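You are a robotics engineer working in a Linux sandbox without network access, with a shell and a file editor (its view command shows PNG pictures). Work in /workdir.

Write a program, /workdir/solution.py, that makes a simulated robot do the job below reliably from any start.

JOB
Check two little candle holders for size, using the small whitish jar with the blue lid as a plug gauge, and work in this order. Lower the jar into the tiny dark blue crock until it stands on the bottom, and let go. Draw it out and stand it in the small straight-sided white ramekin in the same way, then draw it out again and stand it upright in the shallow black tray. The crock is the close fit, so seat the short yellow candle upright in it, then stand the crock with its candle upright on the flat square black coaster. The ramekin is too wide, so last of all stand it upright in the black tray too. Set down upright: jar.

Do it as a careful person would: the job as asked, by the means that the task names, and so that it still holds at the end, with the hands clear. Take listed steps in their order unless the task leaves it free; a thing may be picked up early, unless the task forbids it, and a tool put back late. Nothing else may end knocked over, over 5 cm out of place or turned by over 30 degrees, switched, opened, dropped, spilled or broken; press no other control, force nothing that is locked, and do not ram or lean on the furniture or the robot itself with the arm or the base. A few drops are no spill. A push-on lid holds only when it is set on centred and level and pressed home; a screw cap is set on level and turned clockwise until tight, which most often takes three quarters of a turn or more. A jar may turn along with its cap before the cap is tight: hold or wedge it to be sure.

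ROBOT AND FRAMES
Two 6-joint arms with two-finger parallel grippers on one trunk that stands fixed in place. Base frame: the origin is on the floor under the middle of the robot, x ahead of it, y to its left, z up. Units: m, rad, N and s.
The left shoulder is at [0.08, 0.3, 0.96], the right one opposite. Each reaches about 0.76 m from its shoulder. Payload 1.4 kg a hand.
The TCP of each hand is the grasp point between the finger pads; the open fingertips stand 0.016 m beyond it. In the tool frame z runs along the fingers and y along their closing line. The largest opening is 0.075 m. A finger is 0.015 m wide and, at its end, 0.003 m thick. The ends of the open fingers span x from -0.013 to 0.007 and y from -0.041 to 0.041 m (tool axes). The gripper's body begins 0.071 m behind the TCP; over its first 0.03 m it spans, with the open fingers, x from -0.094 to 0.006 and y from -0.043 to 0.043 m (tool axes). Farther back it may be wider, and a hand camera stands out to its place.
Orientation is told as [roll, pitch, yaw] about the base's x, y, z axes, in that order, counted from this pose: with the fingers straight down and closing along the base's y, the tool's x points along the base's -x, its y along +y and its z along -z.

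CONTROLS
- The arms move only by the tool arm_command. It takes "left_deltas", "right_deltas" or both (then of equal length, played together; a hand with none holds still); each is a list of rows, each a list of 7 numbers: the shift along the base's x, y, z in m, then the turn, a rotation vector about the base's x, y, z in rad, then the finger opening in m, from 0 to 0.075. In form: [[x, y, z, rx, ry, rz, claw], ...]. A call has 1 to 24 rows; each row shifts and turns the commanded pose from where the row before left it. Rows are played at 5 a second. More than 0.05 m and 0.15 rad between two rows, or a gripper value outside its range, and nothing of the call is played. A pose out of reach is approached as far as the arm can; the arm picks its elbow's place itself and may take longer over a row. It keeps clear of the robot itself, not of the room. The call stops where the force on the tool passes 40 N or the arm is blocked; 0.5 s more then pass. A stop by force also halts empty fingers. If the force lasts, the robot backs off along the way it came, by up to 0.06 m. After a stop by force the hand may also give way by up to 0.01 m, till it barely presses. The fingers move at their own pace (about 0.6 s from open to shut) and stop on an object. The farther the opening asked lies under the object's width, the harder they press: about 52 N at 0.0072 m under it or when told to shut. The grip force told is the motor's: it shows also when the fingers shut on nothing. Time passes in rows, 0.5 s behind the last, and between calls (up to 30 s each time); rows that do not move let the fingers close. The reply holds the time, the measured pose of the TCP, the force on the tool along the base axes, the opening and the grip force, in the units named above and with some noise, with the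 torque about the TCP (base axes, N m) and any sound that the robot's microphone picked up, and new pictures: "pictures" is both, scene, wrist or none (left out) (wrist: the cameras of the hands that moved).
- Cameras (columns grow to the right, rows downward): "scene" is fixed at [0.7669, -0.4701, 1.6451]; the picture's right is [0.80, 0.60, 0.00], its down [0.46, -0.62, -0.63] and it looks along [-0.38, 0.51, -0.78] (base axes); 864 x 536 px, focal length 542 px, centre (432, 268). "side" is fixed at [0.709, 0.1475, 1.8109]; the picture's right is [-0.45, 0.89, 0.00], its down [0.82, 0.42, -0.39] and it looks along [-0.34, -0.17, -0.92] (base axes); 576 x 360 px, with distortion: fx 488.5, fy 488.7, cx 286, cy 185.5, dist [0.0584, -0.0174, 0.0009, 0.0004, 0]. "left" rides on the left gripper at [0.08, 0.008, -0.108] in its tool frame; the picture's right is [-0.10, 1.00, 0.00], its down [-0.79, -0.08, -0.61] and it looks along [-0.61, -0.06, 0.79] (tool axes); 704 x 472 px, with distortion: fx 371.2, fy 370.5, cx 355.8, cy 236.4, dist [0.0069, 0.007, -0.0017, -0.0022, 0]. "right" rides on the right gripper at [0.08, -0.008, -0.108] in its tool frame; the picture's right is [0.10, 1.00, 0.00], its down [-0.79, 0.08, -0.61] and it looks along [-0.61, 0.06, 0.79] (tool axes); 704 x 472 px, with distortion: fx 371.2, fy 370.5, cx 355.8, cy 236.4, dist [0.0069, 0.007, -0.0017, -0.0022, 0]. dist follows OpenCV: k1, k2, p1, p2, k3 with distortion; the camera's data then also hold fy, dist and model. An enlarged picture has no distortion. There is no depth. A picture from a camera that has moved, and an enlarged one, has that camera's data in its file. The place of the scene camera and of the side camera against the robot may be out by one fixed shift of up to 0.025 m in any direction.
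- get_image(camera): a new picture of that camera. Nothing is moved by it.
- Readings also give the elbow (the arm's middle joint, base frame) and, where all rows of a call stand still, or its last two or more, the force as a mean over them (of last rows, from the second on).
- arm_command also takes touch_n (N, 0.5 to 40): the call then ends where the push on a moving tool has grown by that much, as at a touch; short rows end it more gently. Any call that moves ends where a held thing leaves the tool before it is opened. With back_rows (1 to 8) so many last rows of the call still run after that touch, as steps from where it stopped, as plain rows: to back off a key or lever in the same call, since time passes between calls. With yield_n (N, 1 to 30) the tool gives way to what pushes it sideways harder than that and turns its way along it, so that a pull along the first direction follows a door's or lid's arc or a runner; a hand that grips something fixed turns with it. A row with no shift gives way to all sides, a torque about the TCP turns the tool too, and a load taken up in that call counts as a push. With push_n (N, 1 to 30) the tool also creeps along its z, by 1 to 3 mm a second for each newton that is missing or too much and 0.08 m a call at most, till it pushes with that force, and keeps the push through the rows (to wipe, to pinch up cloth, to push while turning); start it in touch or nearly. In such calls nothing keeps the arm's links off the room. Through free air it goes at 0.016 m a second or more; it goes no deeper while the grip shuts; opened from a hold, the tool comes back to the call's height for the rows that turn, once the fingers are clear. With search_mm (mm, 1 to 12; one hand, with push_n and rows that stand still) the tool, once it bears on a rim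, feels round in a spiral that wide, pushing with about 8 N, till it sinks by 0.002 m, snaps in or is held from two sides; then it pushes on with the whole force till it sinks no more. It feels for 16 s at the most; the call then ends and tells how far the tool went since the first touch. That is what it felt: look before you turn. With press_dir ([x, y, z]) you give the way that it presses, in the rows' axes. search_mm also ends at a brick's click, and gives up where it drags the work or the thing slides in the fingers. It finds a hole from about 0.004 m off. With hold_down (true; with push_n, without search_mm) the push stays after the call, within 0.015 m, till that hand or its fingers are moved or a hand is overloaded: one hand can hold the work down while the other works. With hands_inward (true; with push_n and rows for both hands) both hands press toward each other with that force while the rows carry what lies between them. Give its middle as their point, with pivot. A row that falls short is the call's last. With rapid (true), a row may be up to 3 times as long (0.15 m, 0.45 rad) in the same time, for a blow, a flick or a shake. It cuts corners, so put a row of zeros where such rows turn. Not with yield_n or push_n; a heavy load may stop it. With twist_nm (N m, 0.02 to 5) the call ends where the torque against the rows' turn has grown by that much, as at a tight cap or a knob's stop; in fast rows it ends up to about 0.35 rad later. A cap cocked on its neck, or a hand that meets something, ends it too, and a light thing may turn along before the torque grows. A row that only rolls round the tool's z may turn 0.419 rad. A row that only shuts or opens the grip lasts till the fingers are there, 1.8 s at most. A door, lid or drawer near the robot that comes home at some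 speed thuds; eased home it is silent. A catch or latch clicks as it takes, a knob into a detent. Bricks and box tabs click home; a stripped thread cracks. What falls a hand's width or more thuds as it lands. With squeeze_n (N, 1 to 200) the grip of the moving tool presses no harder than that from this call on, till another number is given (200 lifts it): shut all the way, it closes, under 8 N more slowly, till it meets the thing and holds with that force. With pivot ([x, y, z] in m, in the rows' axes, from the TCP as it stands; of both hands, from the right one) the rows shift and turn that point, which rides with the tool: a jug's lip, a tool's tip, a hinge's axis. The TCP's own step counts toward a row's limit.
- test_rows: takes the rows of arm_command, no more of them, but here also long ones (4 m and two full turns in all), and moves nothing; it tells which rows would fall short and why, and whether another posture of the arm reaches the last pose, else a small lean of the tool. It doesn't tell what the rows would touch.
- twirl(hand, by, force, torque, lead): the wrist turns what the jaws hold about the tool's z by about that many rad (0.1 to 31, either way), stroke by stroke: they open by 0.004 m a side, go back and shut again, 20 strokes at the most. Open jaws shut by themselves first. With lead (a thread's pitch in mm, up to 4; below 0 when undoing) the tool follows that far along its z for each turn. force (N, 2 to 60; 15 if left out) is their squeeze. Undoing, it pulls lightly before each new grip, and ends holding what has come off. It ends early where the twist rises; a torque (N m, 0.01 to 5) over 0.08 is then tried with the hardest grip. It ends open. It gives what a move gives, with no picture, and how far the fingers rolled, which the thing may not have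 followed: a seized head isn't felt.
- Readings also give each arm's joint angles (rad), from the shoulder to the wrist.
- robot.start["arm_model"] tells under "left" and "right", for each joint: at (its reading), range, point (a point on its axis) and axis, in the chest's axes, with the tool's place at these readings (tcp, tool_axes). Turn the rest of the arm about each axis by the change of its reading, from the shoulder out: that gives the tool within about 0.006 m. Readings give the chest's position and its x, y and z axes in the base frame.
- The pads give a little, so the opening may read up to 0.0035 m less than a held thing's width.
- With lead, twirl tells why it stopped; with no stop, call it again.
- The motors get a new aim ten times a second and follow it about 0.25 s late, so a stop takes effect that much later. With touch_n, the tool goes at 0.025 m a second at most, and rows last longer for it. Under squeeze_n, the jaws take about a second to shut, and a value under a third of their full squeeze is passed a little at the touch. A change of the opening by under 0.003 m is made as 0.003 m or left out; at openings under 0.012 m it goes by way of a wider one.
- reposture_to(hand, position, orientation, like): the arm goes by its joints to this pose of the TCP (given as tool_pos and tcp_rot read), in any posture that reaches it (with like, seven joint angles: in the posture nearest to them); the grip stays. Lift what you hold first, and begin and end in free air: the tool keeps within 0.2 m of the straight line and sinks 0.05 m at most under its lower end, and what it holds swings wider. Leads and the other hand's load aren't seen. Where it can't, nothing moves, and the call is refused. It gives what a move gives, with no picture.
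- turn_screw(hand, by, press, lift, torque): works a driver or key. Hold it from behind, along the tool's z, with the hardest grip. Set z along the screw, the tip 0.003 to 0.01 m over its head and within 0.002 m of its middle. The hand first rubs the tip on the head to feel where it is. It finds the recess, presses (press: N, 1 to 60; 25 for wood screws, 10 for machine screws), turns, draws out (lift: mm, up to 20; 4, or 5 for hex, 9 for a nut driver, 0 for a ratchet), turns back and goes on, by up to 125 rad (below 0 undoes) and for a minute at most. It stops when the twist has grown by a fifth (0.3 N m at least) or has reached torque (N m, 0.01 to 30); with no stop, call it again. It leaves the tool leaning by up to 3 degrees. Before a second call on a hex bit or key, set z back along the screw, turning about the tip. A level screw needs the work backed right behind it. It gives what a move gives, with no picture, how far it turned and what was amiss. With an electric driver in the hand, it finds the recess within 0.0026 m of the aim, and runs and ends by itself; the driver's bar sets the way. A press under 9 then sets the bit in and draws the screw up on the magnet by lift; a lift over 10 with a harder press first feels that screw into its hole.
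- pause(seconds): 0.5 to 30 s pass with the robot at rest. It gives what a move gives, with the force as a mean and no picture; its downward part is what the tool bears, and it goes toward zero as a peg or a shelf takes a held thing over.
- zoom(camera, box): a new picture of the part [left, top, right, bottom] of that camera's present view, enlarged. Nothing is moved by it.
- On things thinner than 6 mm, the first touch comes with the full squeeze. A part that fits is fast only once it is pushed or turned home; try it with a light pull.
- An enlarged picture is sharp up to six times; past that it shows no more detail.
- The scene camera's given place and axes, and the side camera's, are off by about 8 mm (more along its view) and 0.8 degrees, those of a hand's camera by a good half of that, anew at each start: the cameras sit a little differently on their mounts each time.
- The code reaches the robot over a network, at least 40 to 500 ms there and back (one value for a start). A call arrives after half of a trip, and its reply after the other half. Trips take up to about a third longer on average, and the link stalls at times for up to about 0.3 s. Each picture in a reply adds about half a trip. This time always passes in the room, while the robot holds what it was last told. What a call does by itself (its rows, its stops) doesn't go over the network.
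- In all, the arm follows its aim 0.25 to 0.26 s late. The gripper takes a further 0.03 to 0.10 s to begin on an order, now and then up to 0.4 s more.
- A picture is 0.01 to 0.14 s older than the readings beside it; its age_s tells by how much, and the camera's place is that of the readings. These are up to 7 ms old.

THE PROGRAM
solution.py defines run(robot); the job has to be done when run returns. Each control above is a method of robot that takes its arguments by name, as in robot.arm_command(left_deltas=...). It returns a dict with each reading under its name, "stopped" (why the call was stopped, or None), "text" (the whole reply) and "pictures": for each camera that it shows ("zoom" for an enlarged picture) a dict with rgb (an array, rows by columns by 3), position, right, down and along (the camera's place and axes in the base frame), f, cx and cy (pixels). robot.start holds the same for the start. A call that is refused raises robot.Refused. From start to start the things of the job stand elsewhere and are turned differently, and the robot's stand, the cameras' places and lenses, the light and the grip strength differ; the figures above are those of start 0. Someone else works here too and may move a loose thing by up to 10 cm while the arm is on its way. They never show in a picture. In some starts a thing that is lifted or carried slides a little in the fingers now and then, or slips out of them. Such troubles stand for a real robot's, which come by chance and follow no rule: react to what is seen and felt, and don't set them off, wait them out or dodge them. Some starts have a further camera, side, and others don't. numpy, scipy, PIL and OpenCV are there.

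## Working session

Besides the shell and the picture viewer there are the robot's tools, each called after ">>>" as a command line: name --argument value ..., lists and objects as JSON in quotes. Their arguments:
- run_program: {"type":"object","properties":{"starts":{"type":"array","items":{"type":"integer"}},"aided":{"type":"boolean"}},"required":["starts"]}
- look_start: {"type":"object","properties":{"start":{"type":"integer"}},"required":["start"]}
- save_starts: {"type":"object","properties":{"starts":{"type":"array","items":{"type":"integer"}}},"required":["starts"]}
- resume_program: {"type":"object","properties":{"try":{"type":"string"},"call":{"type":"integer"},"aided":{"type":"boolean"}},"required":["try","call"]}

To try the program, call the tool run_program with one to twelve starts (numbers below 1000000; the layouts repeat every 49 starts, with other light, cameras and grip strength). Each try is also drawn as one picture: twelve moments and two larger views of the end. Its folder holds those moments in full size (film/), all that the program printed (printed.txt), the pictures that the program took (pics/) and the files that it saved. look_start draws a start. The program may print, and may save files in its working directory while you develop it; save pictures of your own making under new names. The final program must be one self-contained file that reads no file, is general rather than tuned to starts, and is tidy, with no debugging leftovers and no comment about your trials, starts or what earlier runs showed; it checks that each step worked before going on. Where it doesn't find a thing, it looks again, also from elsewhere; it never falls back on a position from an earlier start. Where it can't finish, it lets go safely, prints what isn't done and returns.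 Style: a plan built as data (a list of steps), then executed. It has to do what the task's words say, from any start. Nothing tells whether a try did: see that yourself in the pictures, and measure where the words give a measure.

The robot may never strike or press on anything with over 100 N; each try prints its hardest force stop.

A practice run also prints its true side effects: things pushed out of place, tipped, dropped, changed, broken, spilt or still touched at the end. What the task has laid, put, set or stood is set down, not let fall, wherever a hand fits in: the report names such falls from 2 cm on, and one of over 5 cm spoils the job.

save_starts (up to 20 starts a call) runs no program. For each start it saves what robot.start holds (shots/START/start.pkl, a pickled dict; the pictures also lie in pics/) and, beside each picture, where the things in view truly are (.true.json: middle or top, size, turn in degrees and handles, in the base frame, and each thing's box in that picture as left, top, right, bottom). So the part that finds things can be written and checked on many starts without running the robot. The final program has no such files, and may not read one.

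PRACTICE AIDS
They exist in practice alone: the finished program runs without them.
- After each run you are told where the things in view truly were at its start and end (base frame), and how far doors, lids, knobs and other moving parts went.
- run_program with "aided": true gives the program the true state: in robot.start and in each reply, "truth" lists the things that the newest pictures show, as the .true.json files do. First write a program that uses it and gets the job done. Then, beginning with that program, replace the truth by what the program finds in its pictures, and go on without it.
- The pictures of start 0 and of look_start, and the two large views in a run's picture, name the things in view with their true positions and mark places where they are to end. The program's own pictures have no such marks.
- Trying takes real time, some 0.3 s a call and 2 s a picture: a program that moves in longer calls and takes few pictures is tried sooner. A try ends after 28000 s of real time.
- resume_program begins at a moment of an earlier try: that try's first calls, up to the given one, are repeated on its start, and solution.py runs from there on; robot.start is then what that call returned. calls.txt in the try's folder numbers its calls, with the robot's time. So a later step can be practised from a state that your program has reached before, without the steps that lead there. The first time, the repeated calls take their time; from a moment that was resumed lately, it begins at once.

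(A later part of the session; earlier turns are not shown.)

```bash
cd /workdir && wc -l src/* && cat src/5_planner.py
```

```text
  227 src/1_shapes.py
  273 src/2_vision.py
  225 src/3_arm.py
  236 src/4_bench.py
  322 src/5_planner.py
  306 src/6_work.py
 1589 total


# ---------------------------------------------------------------- choosing grips and ways

PINCH = 0.007
FINGERTIP = 0.011
GRIP_HEIGHTS = {'jar': [0.05, 0.063], 'candle': [0.047], 'crock': [0.044, 0.052], 'ramekin': [0.024, 0.03]}
TILTS = np.radians(np.arange(20, 70, 5))
STRETCHED_TILTS = np.radians(np.arange(55, 75, 2.5))
ALL_TILTS = np.radians(np.arange(-140, 150, 10))
HEADINGS = np.radians(np.arange(-180, 180, 10))
FINGER_POINTS = mm([(6, 0, 16), (6, 3, 16), (-8, 3, 16), (6, 5, 3), (-14, 5, 3), (6, 8, -12), (-28, 8, -12),
                    (6, 15, -30), (6, 0, -30), (-45, 12, -30), (6, 25, -52), (6, 0, -52)])
BODY_POINTS = mm([(6, y, z) for y in (-60, -40, -20, 0, 20, 40, 60) for z in (-65, -98)]
                 + [(-94, y, -70) for y in (-43, 0, 43)] + [(x, 0, -135) for x in (5, 25, 45, 65)]
                 + [(-10, 0, -170), (-10, 0, -210), (-44, 40, -170), (-44, -40, -170)])
CAMERA_POINTS = mm([(x, y, z) for x in (-13, 13) for y in (-13, 13) for z in (2, -26)] + [(0, -13, -12)])
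UNWORKABLE = 50
DETOUR = 5
Grip = namedtuple('Grip', 'hand seat awkwardness')
Move = namedtuple('Move', 'effort grip name holder spot attitude', defaults=[np.eye(4)])


def seat_for(tilt, height, pinch=PINCH):
    """The pose, in the tool's frame, of a thing that is pinched at this height by fingers tilted from its axis."""
    return inverse(frame(UP * height, turn([0, -tilt, 0]) @ DOWN) @ frame(-UP * pinch))


def stance(place, heading, seat):
    """The tool's pose at which a thing in this seat is at this place, with the hand turned round it to the heading."""
    grip, bearing = inverse(seat), np.arctan2(place[1, 2], place[0, 2])
    footing = frame(place[:3, 3]) @ spin(bearing) @ frame(axes=turn([0, lean(place), 0]))
    return footing @ spin(heading - bearing * (lean(place) < np.pi / 4) - np.arctan2(-grip[0, 1], grip[1, 1])) @ grip


def stood_off(tools, back, up):
    """The poses raised, and drawn back against the way that the fingers point."""
    ahead = tools[..., :3, 2] * [1, 1, 0]
    return shifted(tools, up * UP - back * ahead / np.maximum(np.linalg.norm(ahead, axis=-1, keepdims=True), 0.34))


def strain(room, plenty):
    """The cost of having so little room; it is prohibitive where there is none."""
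    return 6 * ramp(room, plenty, 0) ** 2 + (room < 0.002) * (UNWORKABLE - 1000 * room)


def cheapest(moves):
    return min(moves, key=lambda move: move.effort, default=Move(np.inf, None, None, None, None))


def workable(grips, *costs):
    """The grips for which one of the costs is bearable, with those costs."""
    useful = np.flatnonzero(np.min(costs, 0) < UNWORKABLE)
    return [grips[k] for k in useful], *(cost[useful] for cost in costs)


class Planner:
    def __init__(self, bench, hands):
        self.bench, self.hands = bench, hands
        self.table_spots, self.whim, self.random = None, 0, np.random.default_rng(0)

    def clearance(self, tools, points, apart_from, floor=TABLE):
        """How near the points, given in the tool's frame, come to the table, the arms' feet or the things."""
        points = apply(tools, points).astype(np.float32)
        gaps = points[..., 2] - floor
        for hand in self.hands:
            gaps = np.minimum(gaps, np.linalg.norm((points - hand.base)[..., :2], axis=-1) - 0.06)
        for name, place in self.bench.places.items():
            if name not in apart_from:
                gaps = np.minimum(gaps, SHAPES[name].distance(apply(inverse(place), points)))
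        return gaps.min(-1)

    @staticmethod
    def body(hand):
        return np.r_[BODY_POINTS, apply(hand.mount, CAMERA_POINTS)]

    def efforts(self, hand, name, place, seat, depth, moved=()):
        """For each heading, the cost of taking the thing from this place, or of setting it down there."""
        group, holder = list(self.bench.group(name)) + list(moved), self.bench.holder(name, place)
        tools = stance(place, HEADINGS, seat)
        tools = np.array([tools, shifted(tools, UP * (depth + 0.014)), stood_off(tools, 0.06, depth + 0.03)])
        joints = hand.posture(hand.as_read(tools, 1))
        cost = strain(joints.spare.min(0), 0.03)
        cost += (joints.angles[0, :, 4] - np.pi / 2) ** 2 + 0.3 * joints.angles[0, :, 5] ** 2
        near = cost < max(2 * UNWORKABLE, cost.min() + 1)
        fingers = self.clearance(tools[:, near], np.concatenate(both_fingers(FINGER_POINTS, OPEN)),
                                 group + [holder] * (holder in SNUG))
        body = self.clearance(tools[:, near], self.body(hand), group)
        cost[near] += strain(fingers.min(0), 0.012) + strain(body.min(0), 0.025)
        cost[~near] += 2 * UNWORKABLE
        return cost

    def heading(self, hand, name, place, seat):
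        cost = self.efforts(hand, name, place, seat, self.bench.depth(name, place))
        if cost.min() >= UNWORKABLE:
            raise Setback(f'the {hand.side} hand has no room to work with the {name} there')
        return HEADINGS[(cost + self.whim * self.random.uniform(size=len(cost))).argmin()]

    def grips(self, name, holders=()):
        """The ways to hold the thing above the rims of the holders, its present one first.

        After setbacks, `whim` varies which is preferred.
        """
        rim = max([SHAPES[holder].height - SHAPES[holder].floor for holder in holders if holder in SNUG], default=0)
        heights = [height for height in GRIP_HEIGHTS[name] if height - FINGERTIP > rim] or GRIP_HEIGHTS[name][-1:]
        seats = [(seat_for(tilt, height), ((tilt - 0.5) / 0.45) ** 2 + 1.5 * ramp(tilt, 1, 1.15) + 1.5 * rank)
                 for tilt in TILTS for rank, height in enumerate(heights)]
        seats += [(seat_for(tilt, heights[-1] + 0.003, PINCH + 0.004), 8) for tilt in STRETCHED_TILTS]
        if name in self.bench.places and not upright(self.bench.places[name]):
            seats = [(seat_for(tilt, 0.65 * SHAPES[name].height), 1) for tilt in ALL_TILTS]
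        present = [Grip(hand, hand.load[name], 0) for hand in self.hands if hand.held == name]
        return present + [Grip(hand, seat, awkwardness + self.whim * self.random.uniform())
                          for hand in self.hands for seat, awkwardness in seats]

    def costs(self, name, place, grips, depth=None, moved=()):
        depth = self.bench.depth(name, place) if depth is None else depth
        return np.array([self.efforts(hand, name, place, seat, depth, moved).min() + awkwardness / 2
                         for hand, seat, awkwardness in grips])

    def goal(self, holder, spot):
        """The place at a spot on the floor of a holder, or of the table."""
        position = apply(self.bench.places[holder], spot) if holder else spot
        return frame([*position[:2], self.bench.level(holder)])

    def room_at(self, name, holder, spot):
        """How far the thing would stand from all the others."""
        centre = self.goal(holder, spot)[:3, 3] + UP * 0.004
        apart = [holder, *self.bench.group(name), *(YAWS if holder in SNUG else ())]
        gaps = [SHAPES[other].off_axis(apply(inverse(there), centre)) - SHAPES[other].rim
                for other, there in self.bench.places.items() if other not in apart]
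        return min(gaps, default=1) - SHAPES[name].radius

    def find_table_spots(self, view):
        """Notes the spots, among the things and just short of them, where the picture shows only the table or them.

        Short of the things the table may end, so there the picture has to be as light as it is between them.
        """
        places, back = self.bench.places, inverse(self.bench.camera)
        items = [(SHAPES[name], back @ place) for name, place in places.items()]
        grid = np.mgrid[AREA[0]:AREA[1]:0.025, AREA[2]:AREA[3]:0.025, TABLE:1].reshape(3, -1).T
        patch = np.mgrid[-0.045:0.046:0.01, -0.045:0.046:0.01, 0:1].reshape(3, -1).T

        def insets(short):
            hull = cv2.convexHull(np.float32([place[:2, 3] - [x, 0] for place in places.values() for x in (0, short)]))
            return np.array([cv2.pointPolygonTest(hull, tuple(spot[:2]), True) for spot in grid])

        def colours(points):
            points = apply(back, points)
            return view.colours(view.pixels(points[uncovered(points, items, None)]))

        usual, near = np.median(colours(grid[insets(0) > -0.02])[:, 0]), insets(0.1) > 0
        self.table_spots = []
        for spot, inset in zip(grid[near], insets(0)[near]):
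            lab = colours(patch + spot)
            likeness, light = view.likeness(lab), lab[:, 0] / usual
            bare = (ramp(likeness[BLUE], 0.3, 0) * ramp(light, 0.45, 0.6) if inset > 0.01
                    else likeness[WOOD] * ramp(light, 0.68, 0.82))
            if len(lab) > 10 and bare.mean() > 0.88:
                self.table_spots.append(spot)

    def spots(self, name, holder):
        """The spots where the thing may be stood on the holder, or on the table among the other things."""
        if holder == 'tray':
            spots = [np.array([x, y, 0]) for x in (-0.065, -0.045, 0, 0.045, 0.065) for y in (-0.012, 0, 0.012)]
            spots = [spot for spot in spots if SHAPES[holder].inset(spot) > SHAPES[name].radius + 0.012]
        else:
            spots = [np.zeros(3)] if holder else self.table_spots
        return [spot for spot in spots if self.room_at(name, holder, spot) > (0.004 if holder else 0.025)]

    def giving(self, name, holder, spot, grips):
        """For each grip, the cost of setting the thing down at a spot."""
        cost = self.costs(name, self.goal(holder, spot), grips) + strain(self.room_at(name, holder, spot), 0.025)
        if not holder and name in self.bench.places:
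            cost += 3 * np.linalg.norm(self.bench.places[name][:3, 3] - spot)
        return cost

    def crowding(self, step, spot):
        """The cost of setting down the thing that comes later, with this step's thing standing at the spot."""
        if not step.leave_room_for:
            return 0
        later, before = step.leave_room_for, dict(self.bench.places)
        self.bench.places[step.thing] = self.goal(step.onto, spot)
        grips = [Grip(hand, seat_for(0.75, GRIP_HEIGHTS[later][0]), 0) for hand in self.hands]
        cost = min([self.giving(later, step.onto, other, grips).min() for other in self.spots(later, step.onto)], default=10)
        self.bench.places = before
        return min(cost, 10)

    def next_move(self, step):
        """The best move toward the end of a step; if none is workable, one that takes a neighbour out of the way."""
        move = cheapest(self.moves(step, self.spots(step.thing, step.onto)))
        if move.effort > UNWORKABLE and step.thing in self.bench.places:
            move = next((move for move in self.clearings(step) if move.effort < UNWORKABLE), move)
        if move.effort > UNWORKABLE:
            raise Setback(f'no hand can move the {step.thing}')
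        return move

    def moves(self, step, spots):
        """The move straight to one of the spots and, if that is hard, those that first bring a thing within reach."""
        name, holder, places = step.thing, step.onto, self.bench.places
        if not spots:
            return
        held = name not in places
        grips = self.grips(name, [holder] if held else [holder, self.bench.holder(name, places[name])])
        take = np.r_[0, np.full(len(grips) - 1, np.inf)] if held else self.costs(name, places[name], grips)
        give = np.array([self.giving(name, holder, spot, grips) + self.crowding(step, spot) for spot in spots])
        at, grip = np.unravel_index((take + give).argmin(), give.shape)
        effort = take[grip] + give[at, grip]
        yield Move(effort, grips[grip], name, holder, spots[at])
        if holder and effort > DETOUR + 3:
            yield from self.handovers(name, grips, take, give.min(0))
        if holder in SNUG and effort > DETOUR + 3 and not held:
            yield from self.fetchings(name, holder, grips, take)
        if not holder and effort > 3 * DETOUR and self.bench.unsteady(name):
            yield from self.turnings(name, grips, take, give.min(0))

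    def handovers(self, name, grips, take, give):
        """Moves that stand the thing on the table, from where it can go on in another grip or hand."""
        grips, take, give = workable(grips, take, give)
        for spot in self.spots(name, None) if grips else ():
            there = self.giving(name, None, spot, grips)
            effort = DETOUR + (take + there).min() + (there + give).min()
            yield Move(effort, grips[(take + there).argmin()], name, None, spot)

    def fetchings(self, name, holder, grips, take):
        """Moves that stand the holder where the thing is easier to put in."""
        shape, holds = SHAPES[holder], self.grips(holder)
        holds, fetch = workable(holds, self.costs(holder, self.bench.places[holder], holds))
        grips, take = workable(grips, take)
        for spot in self.spots(holder, None) if grips and holds else ():
            bring = fetch + self.giving(holder, None, spot, holds)
            floor = shifted(self.goal(None, spot), UP * shape.floor)
            after = take + self.costs(name, floor, grips, shape.height - shape.floor, [holder])
            yield Move(DETOUR + bring.min() + after.min(), holds[bring.argmin()], holder, None, spot)

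    def turnings(self, name, grips, take, give):
        """Moves that lay a toppled thing down elsewhere, turned so that it can then be stood up."""
        grips, take, give = workable(grips, take, give)
        spots = self.spots(name, None)
        for spot in spots[::len(spots) // 16 + 1] if grips else ():
            for attitude in SHAPES[name].toppled(12):
                there = self.costs(name, self.goal(None, spot) @ attitude, grips)
                effort = 2 * DETOUR + (take + there).min() + (there + give).min()
                yield Move(effort, grips[(take + there).argmin()], name, None, spot, attitude)

    def clearings(self, step):
        """Moves that take a thing near those of the step farther away; the nearest one comes first."""
        bench, involved = self.bench, [self.bench.carrier(name) for name in step[:2] if name]
        centres = np.array([apply(bench.places[name], SHAPES[name].middle) for name in involved])

        def distance(point):
            return np.linalg.norm((centres - point)[:, :2], axis=1).min()

        loose = {name: distance(place[:3, 3]) for name, place in bench.places.items()
                 if name in GRIP_HEIGHTS and name not in involved and not bench.holder(name, place)}
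        for name in sorted(loose, key=loose.get):
            if loose[name] < 0.13:
                spots = [spot for spot in self.spots(name, None) if distance(spot) > 0.14]
                yield cheapest(self.moves(Step(name, None), spots))

    def hull(self, hand):
        """Points on the hand and its load, in the tool's frame."""
        rings = [apply(seat, SHAPES[name].grid[1:-1:2, ::3].reshape(-1, 3)) for name, seat in hand.load.items()]
        return np.concatenate([self.body(hand), *both_fingers(FINGER_POINTS, hand.opening), *rings])

    def exposure(self, hand, tools):
        """The cost of having the load high up, or away from where the table is known to be, in case it falls."""
        if not hand.load:
            return 0
        feet = (tools @ hand.load[hand.held])[..., :3, 3]
        known = np.array([*self.table_spots, *(place[:3, 3] for place in self.bench.places.values())])
        astray = np.linalg.norm(feet[..., None, :2] - known[:, :2], axis=-1).min(-1)
        return 8 * (feet[..., 2] - TABLE) + 4 * ramp(astray, 0.025, 0.06)

    def outlook(self, hand, tool, holder):
        """The shift from a pose just above a holder to one where the hand's camera sees it past the load."""
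        aside = tool[:3, 1]
        shifts = np.array([back * unit(np.cross(UP, aside)) + side * aside + up * UP for up in (0.012, 0.03)
                           for back in (0.03, 0.06, 0.09, 0.12) for side in (0, -0.03, 0.03, -0.06, 0.06)])
        tools = shifted(tool, np.multiply.outer([1, 0.75, 0.5], shifts))
        cost = (strain(self.clearance(tools, self.hull(hand), [holder]).min(0), 0.02)
                + strain(hand.posture(hand.as_read(tools, 1)).spare.min(0), 0.02)
                + self.exposure(hand, tools[0]) + 10 * np.linalg.norm(shifts, axis=1))
        for k, back in enumerate(inverse(tools[0] @ hand.mount) if holder else ()):
            items = ([(SHAPES[name], back @ self.bench.places[name]) for name in [holder, *self.bench.places.keys() - {holder}]]
                     + [(SHAPES[name], inverse(hand.mount) @ seat) for name, seat in hand.load.items()])
            cost[k] += 8 * ramp(share_shown(hand.last_view, items, 0), 0.7, 0.1) ** 2
        return shifts[cost.argmin()]

    def route(self, hand, end):
        """Poses from where the hand is to the end that keep it and its load clear of everything."""
        start, t = hand.pose, np.linspace(0, 1, 21)[1:]
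        straight = twisted(start, np.outer(t, twist_between(start, end)))
        straight = min((twisted(straight, np.outer(t, [0, 0, 0, 0, 0, extra])) for extra in (0, 2 * np.pi, -2 * np.pi)),
                       key=lambda tools: np.abs(hand.posture(tools).angles[:, 5]).max())
        if hand.posture(hand.as_read(straight, 1)).spare.min() < 0:
            straight = hand.by_joints(start, end, t)
        bumps = np.array([np.interp(t, [0, 0.2, 0.5, 0.8, 1], np.eye(5)[k]) for k in (1, 2, 3)]).T
        points, margin = self.hull(hand), 0.03 if hand.looks else 0.06

        def ways(offsets):
            twists = np.zeros((len(offsets), len(t), 6))
            twists[..., [0, 1, 2, 5]] = bumps @ offsets
            return twisted(straight, twists)

        def cost(tools):
            steps = np.diff(tools[..., :3, 3], axis=1, prepend=np.tile(start[:3, 3], (len(tools), 1, 1)))
            lengths = np.linalg.norm(steps, axis=-1)
            risk = (strain(self.clearance(tools, points, (), TABLE + 0.012 * (not hand.load)), margin)
                    + strain(hand.posture(hand.as_read(tools, 1)).spare, 0.02) + self.exposure(hand, tools))
            return (risk * (0.01 + lengths)).sum(1) + 0.3 * lengths.sum(1) + 2 * (lengths ** 2).sum(1)

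        best, spread = np.zeros((3, 4)), np.array([0.04, 0.04, 0.04, 0.15])
        pull = np.r_[unit((hand.base - start[:3, 3] / 2 - end[:3, 3] / 2) * [1, 1, 0]), 0]
        tries = np.array([np.tile(pull * back + [0, 0, up, 0], (3, 1))
                          for back in np.arange(-0.04, 0.2, 0.04) for up in np.arange(-0.02, 0.15, 0.02)])
        for shrink in np.geomspace(1, 0.1, 9):
            best = tries[cost(ways(tries)).argmin()]
            tries = np.r_[best[None], best + self.random.normal(size=(50, 3, 4)) * spread * shrink]
        tools = ways(best[None])[0]
        if self.clearance(tools[1:-1], points, ()).min() < 0:
            raise Setback(f'the {hand.side} hand finds no clear way')
        return tools
```

```bash
cd /workdir && cat src/6_work.py
```

```text
# ---------------------------------------------------------------- doing the job

PARKING_TURNS = np.radians([70, 35, 0, 100])
WIDTHS = {'jar': (0.04, 0.044), 'candle': (0.037, 0.042), 'crock': (0.052, 0.058), 'ramekin': (0.065, 0.0735)}
ROUNDS, ATTEMPTS = 40, 9


class Worker:
    def __init__(self, robot):
        self.robot, self.hands = robot, [Hand(robot, side) for side in ('left', 'right')]
        self.bench = Bench(robot, self.hands)
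        self.planner, self.made = Planner(self.bench, self.hands), set()
        self.bench.watch(View(robot.start['pictures']['scene']), self.bench.camera, SURE)

    def hand_with(self, name):
        return next((hand for hand in self.hands if name in hand.load), None)

    # ---- getting about

    @staticmethod
    def aloft(hand, heading, distance, height, tilt=0.5):
        position = [*hand.base[:2] + distance * np.array([np.cos(heading), np.sin(heading)]), TABLE + height]
        return stance(frame(position), heading, seat_for(tilt, 0))

    def parking(self, hand, choice):
        """A pose out of the way, over the table if the hand is loaded; the first choice hides least of the things."""
        eye, places = self.bench.camera[:3, 3], [place[:3, 3] for place in self.bench.places.values()]
        rays = unit(np.array([[0.5, 0, TABLE]] + places) - eye)
        if hand.load:
            poses = [stance(frame([*spot[:2], TABLE + 0.045]), np.arctan2(*(spot - hand.base)[1::-1]), hand.load[hand.held])
                     for spot in self.planner.spots(hand.held, None)]
            poses = [pose for pose in poses if hand.posture(pose).spare > 0.02
                     and self.planner.clearance(pose, self.planner.body(hand), ()) > 0.02] or [hand.pose]
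        else:
            poses = [self.aloft(hand, angle * np.sign(hand.base[1]), 0.25, 0.17) for angle in PARKING_TURNS]

        def hiding(tool):
            return ramp(np.linalg.norm(np.cross(hand.limbs(tool)[:, None] - eye, rays), axis=-1).min(0), 0.16, 0.04).sum()

        return sorted(poses, key=hiding)[choice * len(poses) // len(PARKING_TURNS)]

    def travel(self, hand, end):
        for _ in range(2):
            if hand.follow(self.planner.route(hand, end)):
                return
        raise Setback(f'the {hand.side} hand was stopped on its way')

    def park(self, hand, choice=0):
        if hand.parked != choice:
            self.travel(hand, self.parking(hand, choice))
            hand.parked = choice

    def get_ready(self):
        """Lifts the hands over the table's edge and maps the table."""
        for hand in self.hands:
            hand.follow([shifted(hand.pose, UP * max(TABLE + 0.11 - hand.pose[2, 3], 0)), self.parking(hand, 0)])
            hand.parked = 0
        self.bench.places.clear()
        self.survey()
        view = self.bench.scene_view()
        self.bench.level_camera(view)
        self.planner.find_table_spots(view)

    def viewpoints(self):
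        """Pictures of the table with their cameras' poses: past the arms in several postures, then from the hands."""
        for choice in range(3):
            for hand in self.hands:
                with suppress(Setback):
                    self.park(hand, choice)
            yield self.bench.scene_view(), self.bench.camera
        for hand in self.hands:
            self.park(hand)
        for hand in [hand for hand in self.hands if not hand.load]:
            for heading in np.radians([20, -15, -50]) * np.sign(hand.base[1]):
                with suppress(Setback):
                    self.travel(hand, self.aloft(hand, heading, 0.28, 0.15, tilt=0.25))
                yield hand.view(), hand.pose @ hand.mount
            self.park(hand)

    def survey(self):
        """Finds every thing that is not in a hand; for what stays hidden, looks again from elsewhere."""
        missing = [name for name in SURE if not self.hand_with(name)]
        for view, camera in self.viewpoints():
            missing = self.bench.watch(view, camera, missing, anywhere=True)
            if not missing:
                return
        for name in missing:
            if name not in self.bench.refuted:
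                raise self.bench.missed(name)

    def take_bearings(self, hand, name):
        """A first look from well above the things, to learn how far the hand's readings are out."""
        x, y = self.bench.places[name][:2, 3] - hand.base[:2]
        self.travel(hand, self.aloft(hand, np.arctan2(y, x), np.clip(np.hypot(x, y) - 0.15, 0.25, 0.42), 0.14))
        self.bench.watch(self.bench.scene_view(), self.bench.camera, list(self.bench.places))
        self.bench.look(hand, None)

    def arrive(self, hand, tool, name):
        """Goes to a pose near the named thing, and makes sure that the thing is still there."""
        bench = self.bench
        expected = bench.places.get(name)
        self.travel(hand, tool)
        bench.watch(bench.scene_view(), bench.camera, list(bench.places))
        if name and np.linalg.norm((bench.places[name] - expected)[:2, 3]) > 0.02:
            raise Setback(f'the {name} has been moved')
        bench.look(hand, name)

    # ---- taking and setting down

    def pick_up(self, hand, name, seat):
        bench = self.bench
        heading = self.planner.heading(hand, name, bench.places[name], seat)

        def short_of_it(back, up):
            return stood_off(stance(bench.places[name], heading, seat), back, up)

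        self.arrive(hand, short_of_it(0.06, 0.045), name)
        hand.go(short_of_it(0.025, 0.015))
        bench.look(hand, name)
        hand.go(short_of_it(0, 0), within=0.002)
        (narrowest, widest), up = WIDTHS[name], 0
        for tries_left in 3, 2, 1, 0:
            bench.look(hand, name)
            hand.go(short_of_it(0, up), within=0.001)
            hand.grip(0)
            if narrowest - 0.003 * (not tries_left) < hand.opening < widest:
                break
            if not tries_left or hand.opening < EMPTY:
                raise Setback(f'the fingers did not close on the {name}')
            up += 0.002 if hand.opening >= widest else -0.002
            hand.grip(OPEN)
        group, seat = bench.group(name), inverse(hand.pose) @ bench.places[name]
        seat[1, 3] -= apply(seat, UP * GRIP_HEIGHTS[name][0])[1]
        hand.load = {other: seat @ offset for other, offset in group.items()}
        for other in group:
            del bench.places[other]
        self.draw_out(hand)

    def drop_to_rest(self, hand):
        """The shift that brings the load down onto what is under it."""
        place = hand.pose @ hand.load[hand.held]
        return (self.bench.rested(hand.held, place) - place)[:3, 3]

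    def draw_out(self, hand):
        """Lifts the load straight up until it is clear of what it was in or on."""
        name, start = hand.held, hand.pose
        rise = self.drop_to_rest(hand)[2] + self.bench.depth(name, start @ hand.load[name]) + 0.018
        for _ in range(10):
            risen = hand.pose[2, 3] - start[2, 3]
            if risen > rise - 0.003:
                return
            hand.follow([shifted(start, UP * min(risen + 0.015, rise + 0.002))], stride=0.012)
        raise Setback(f'the {name} does not come free')

    def set_down(self, hand, move):
        bench, planner, name, holder = self.bench, self.planner, hand.held, move.holder

        def goal():
            return planner.goal(holder, move.spot) @ move.attitude

        heading, depth = planner.heading(hand, name, goal(), hand.load[name]), bench.depth(name, goal())

        def above_it(up):
            return shifted(stance(goal(), heading, hand.load[name]), UP * up)

        outlook = planner.outlook(hand, above_it(depth + 0.013), holder)
        self.arrive(hand, shifted(above_it(depth + 0.013), outlook), holder)
        hand.go(shifted(above_it(depth + 0.011), 0.45 * outlook))
        bench.look(hand, holder, close=True)
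        for up in (depth + 0.005, depth - 0.012) if holder in SNUG else (0.012,):
            hand.go(above_it(up), touch_n=TOUCH)
            bench.look(hand, holder, close=True)
        fingertips = apply(above_it(0), FINGER_POINTS)[:, 2].min()
        drop = max(bench.level(holder) + depth + 0.001 - fingertips, 0) if holder in SNUG else 0
        if holder == 'crock':
            hand.go(above_it(0.022), within=0.002, touch_n=TOUCH)
        if drop > 0.003:
            hand.go(above_it(drop), within=0.002, touch_n=TOUCH)
        else:
            hand.follow([above_it(0.005)], stride=0.004, touch_n=TOUCH)
            hand.lower_onto(goal()[2, 3] + drop)
        self.let_go(hand)
        bench.look(hand, name, loose=True, close=True)
        place, rested = bench.places[name], bench.rested(name, bench.places[name])
        if bench.holder(name, place) != holder or not alike(place, goal()) or abs((place - rested)[2, 3]) > 0.006:
            raise bench.missed(name)
        bench.put(bench.group(name), rested)
        for other in bench.group(name) if holder else ():
            bench.refuted.pop(other, None)

    def let_go(self, hand):
        """Opens the fingers and draws them back; what they held is taken to be under them."""
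        start, name, load, hand.load = hand.pose, hand.held, hand.load, {}
        if load:
            group = {other: inverse(load[name]) @ seat for other, seat in load.items()}
            self.bench.put(group, self.bench.rested(name, start @ load[name]))
        hand.grip(OPEN)
        hand.follow([stood_off(start, 0.01, 0.02), stood_off(start, 0.055, 0.045)], stride=0.012)

    def get_rid(self, hand):
        """Frees the hand without a look; a load that it still has is first lowered onto the table by touch."""
        with suppress(Setback):
            if hand.laden:
                self.draw_out(hand)
                self.park(hand)
                hand.follow([shifted(hand.pose, self.drop_to_rest(hand))], stride=0.005, touch_n=TOUCH)
        self.bench.refuted.update({name: [] for name in hand.load})
        self.let_go(hand)

    # ---- the steps

    def errand(self, step, put_aside):
        """The step itself, or what has to be stood on the table first: a thing in hand, or one that has toppled."""
        for hand in self.hands:
            if hand.load and (put_aside or hand.held != step.thing):
                return Step(hand.held, None)
        for name in step.onto, step.thing:
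            if name in self.bench.places and not upright(self.bench.places[name]):
                return Step(name, None)
        return step

    def carry_out(self, step, put_aside):
        """Makes moves until the step is done."""
        for _ in range(7):
            if self.holds_good(step) and SHAPES[step.thing].height < SHAPES[step.onto].height - SHAPES[step.onto].floor:
                return
            move = self.planner.next_move(self.errand(step, put_aside))
            hand = move.grip.hand
            self.park(next(other for other in self.hands if other is not hand))
            if not hand.looks:
                self.take_bearings(hand, move.name)
                continue
            if not hand.load:
                self.pick_up(hand, move.name, move.grip.seat)
            self.set_down(hand, move)
            if move.holder:
                return
            if self.bench.unsteady(move.name) and upright(move.attitude):
                self.survey()
        raise Setback(f'the {step.thing} gets no nearer to the {step.onto}')

    def holds_good(self, step):
        """Whether the step's thing stands upright where the step puts it."""
        if self.hand_with(step.thing):
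            return step.onto in self.hand_with(step.thing).load
        place = self.bench.places.get(step.thing)
        return place is not None and upright(place) and self.bench.holder(step.thing, place) == step.onto

    def pending(self, plan):
        """The steps not yet made, after those whose result has to last but has come undone."""
        lasting = {step.thing: step for step in plan}.values()
        return [step for step in plan if step not in self.made or (step in lasting and not self.holds_good(step))]

    def recover(self, failures):
        """Gets the hands clear, with what they still hold, and maps the table afresh."""
        for hand in self.hands:
            if hand.laden and failures % 4:
                self.draw_out(hand)
            elif hand.load or hand.order != OPEN or self.planner.clearance(hand.pose, FINGER_POINTS, ()) < 0.02:
                self.get_rid(hand)
            if failures % 3 == 0 and not hand.load:
                hand.forget_bearings()
        self.survey()

    def work(self, plan):
        """Goes through the plan, and checks at its end that all of it still holds; returns what is not done."""
        failures = 0
        for _ in range(ROUNDS):
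            self.planner.whim, self.bench.leniency = max(failures - 1, 0), 0.03 * failures
            try:
                if self.planner.table_spots is None:
                    self.get_ready()
                elif failures:
                    self.recover(failures)
                elif not self.pending(plan):
                    self.survey()
                if not self.pending(plan):
                    break
                step = self.pending(plan)[0]
                self.carry_out(step, put_aside=failures % 3 == 0)
                self.made.add(step)
                failures = 0
            except (Setback, self.robot.Refused) as trouble:
                print(f'Setback: {trouble}.')
                failures += 1
                if failures == ATTEMPTS:
                    break
        return self.pending(plan)

    def stand_down(self):
        """Sets down whatever is still in a hand, and gets the hands clear."""
        for hand in self.hands:
            with suppress(Setback, self.robot.Refused):
                if hand.load or hand.order != OPEN:
                    self.get_rid(hand)
                self.park(hand)


def run(robot):
    worker = Worker(robot)
    undone = worker.work(PLAN)
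    worker.stand_down()
    for step in undone:
        print(f'Not done: standing the {step.thing} in or on the {step.onto}.')
```

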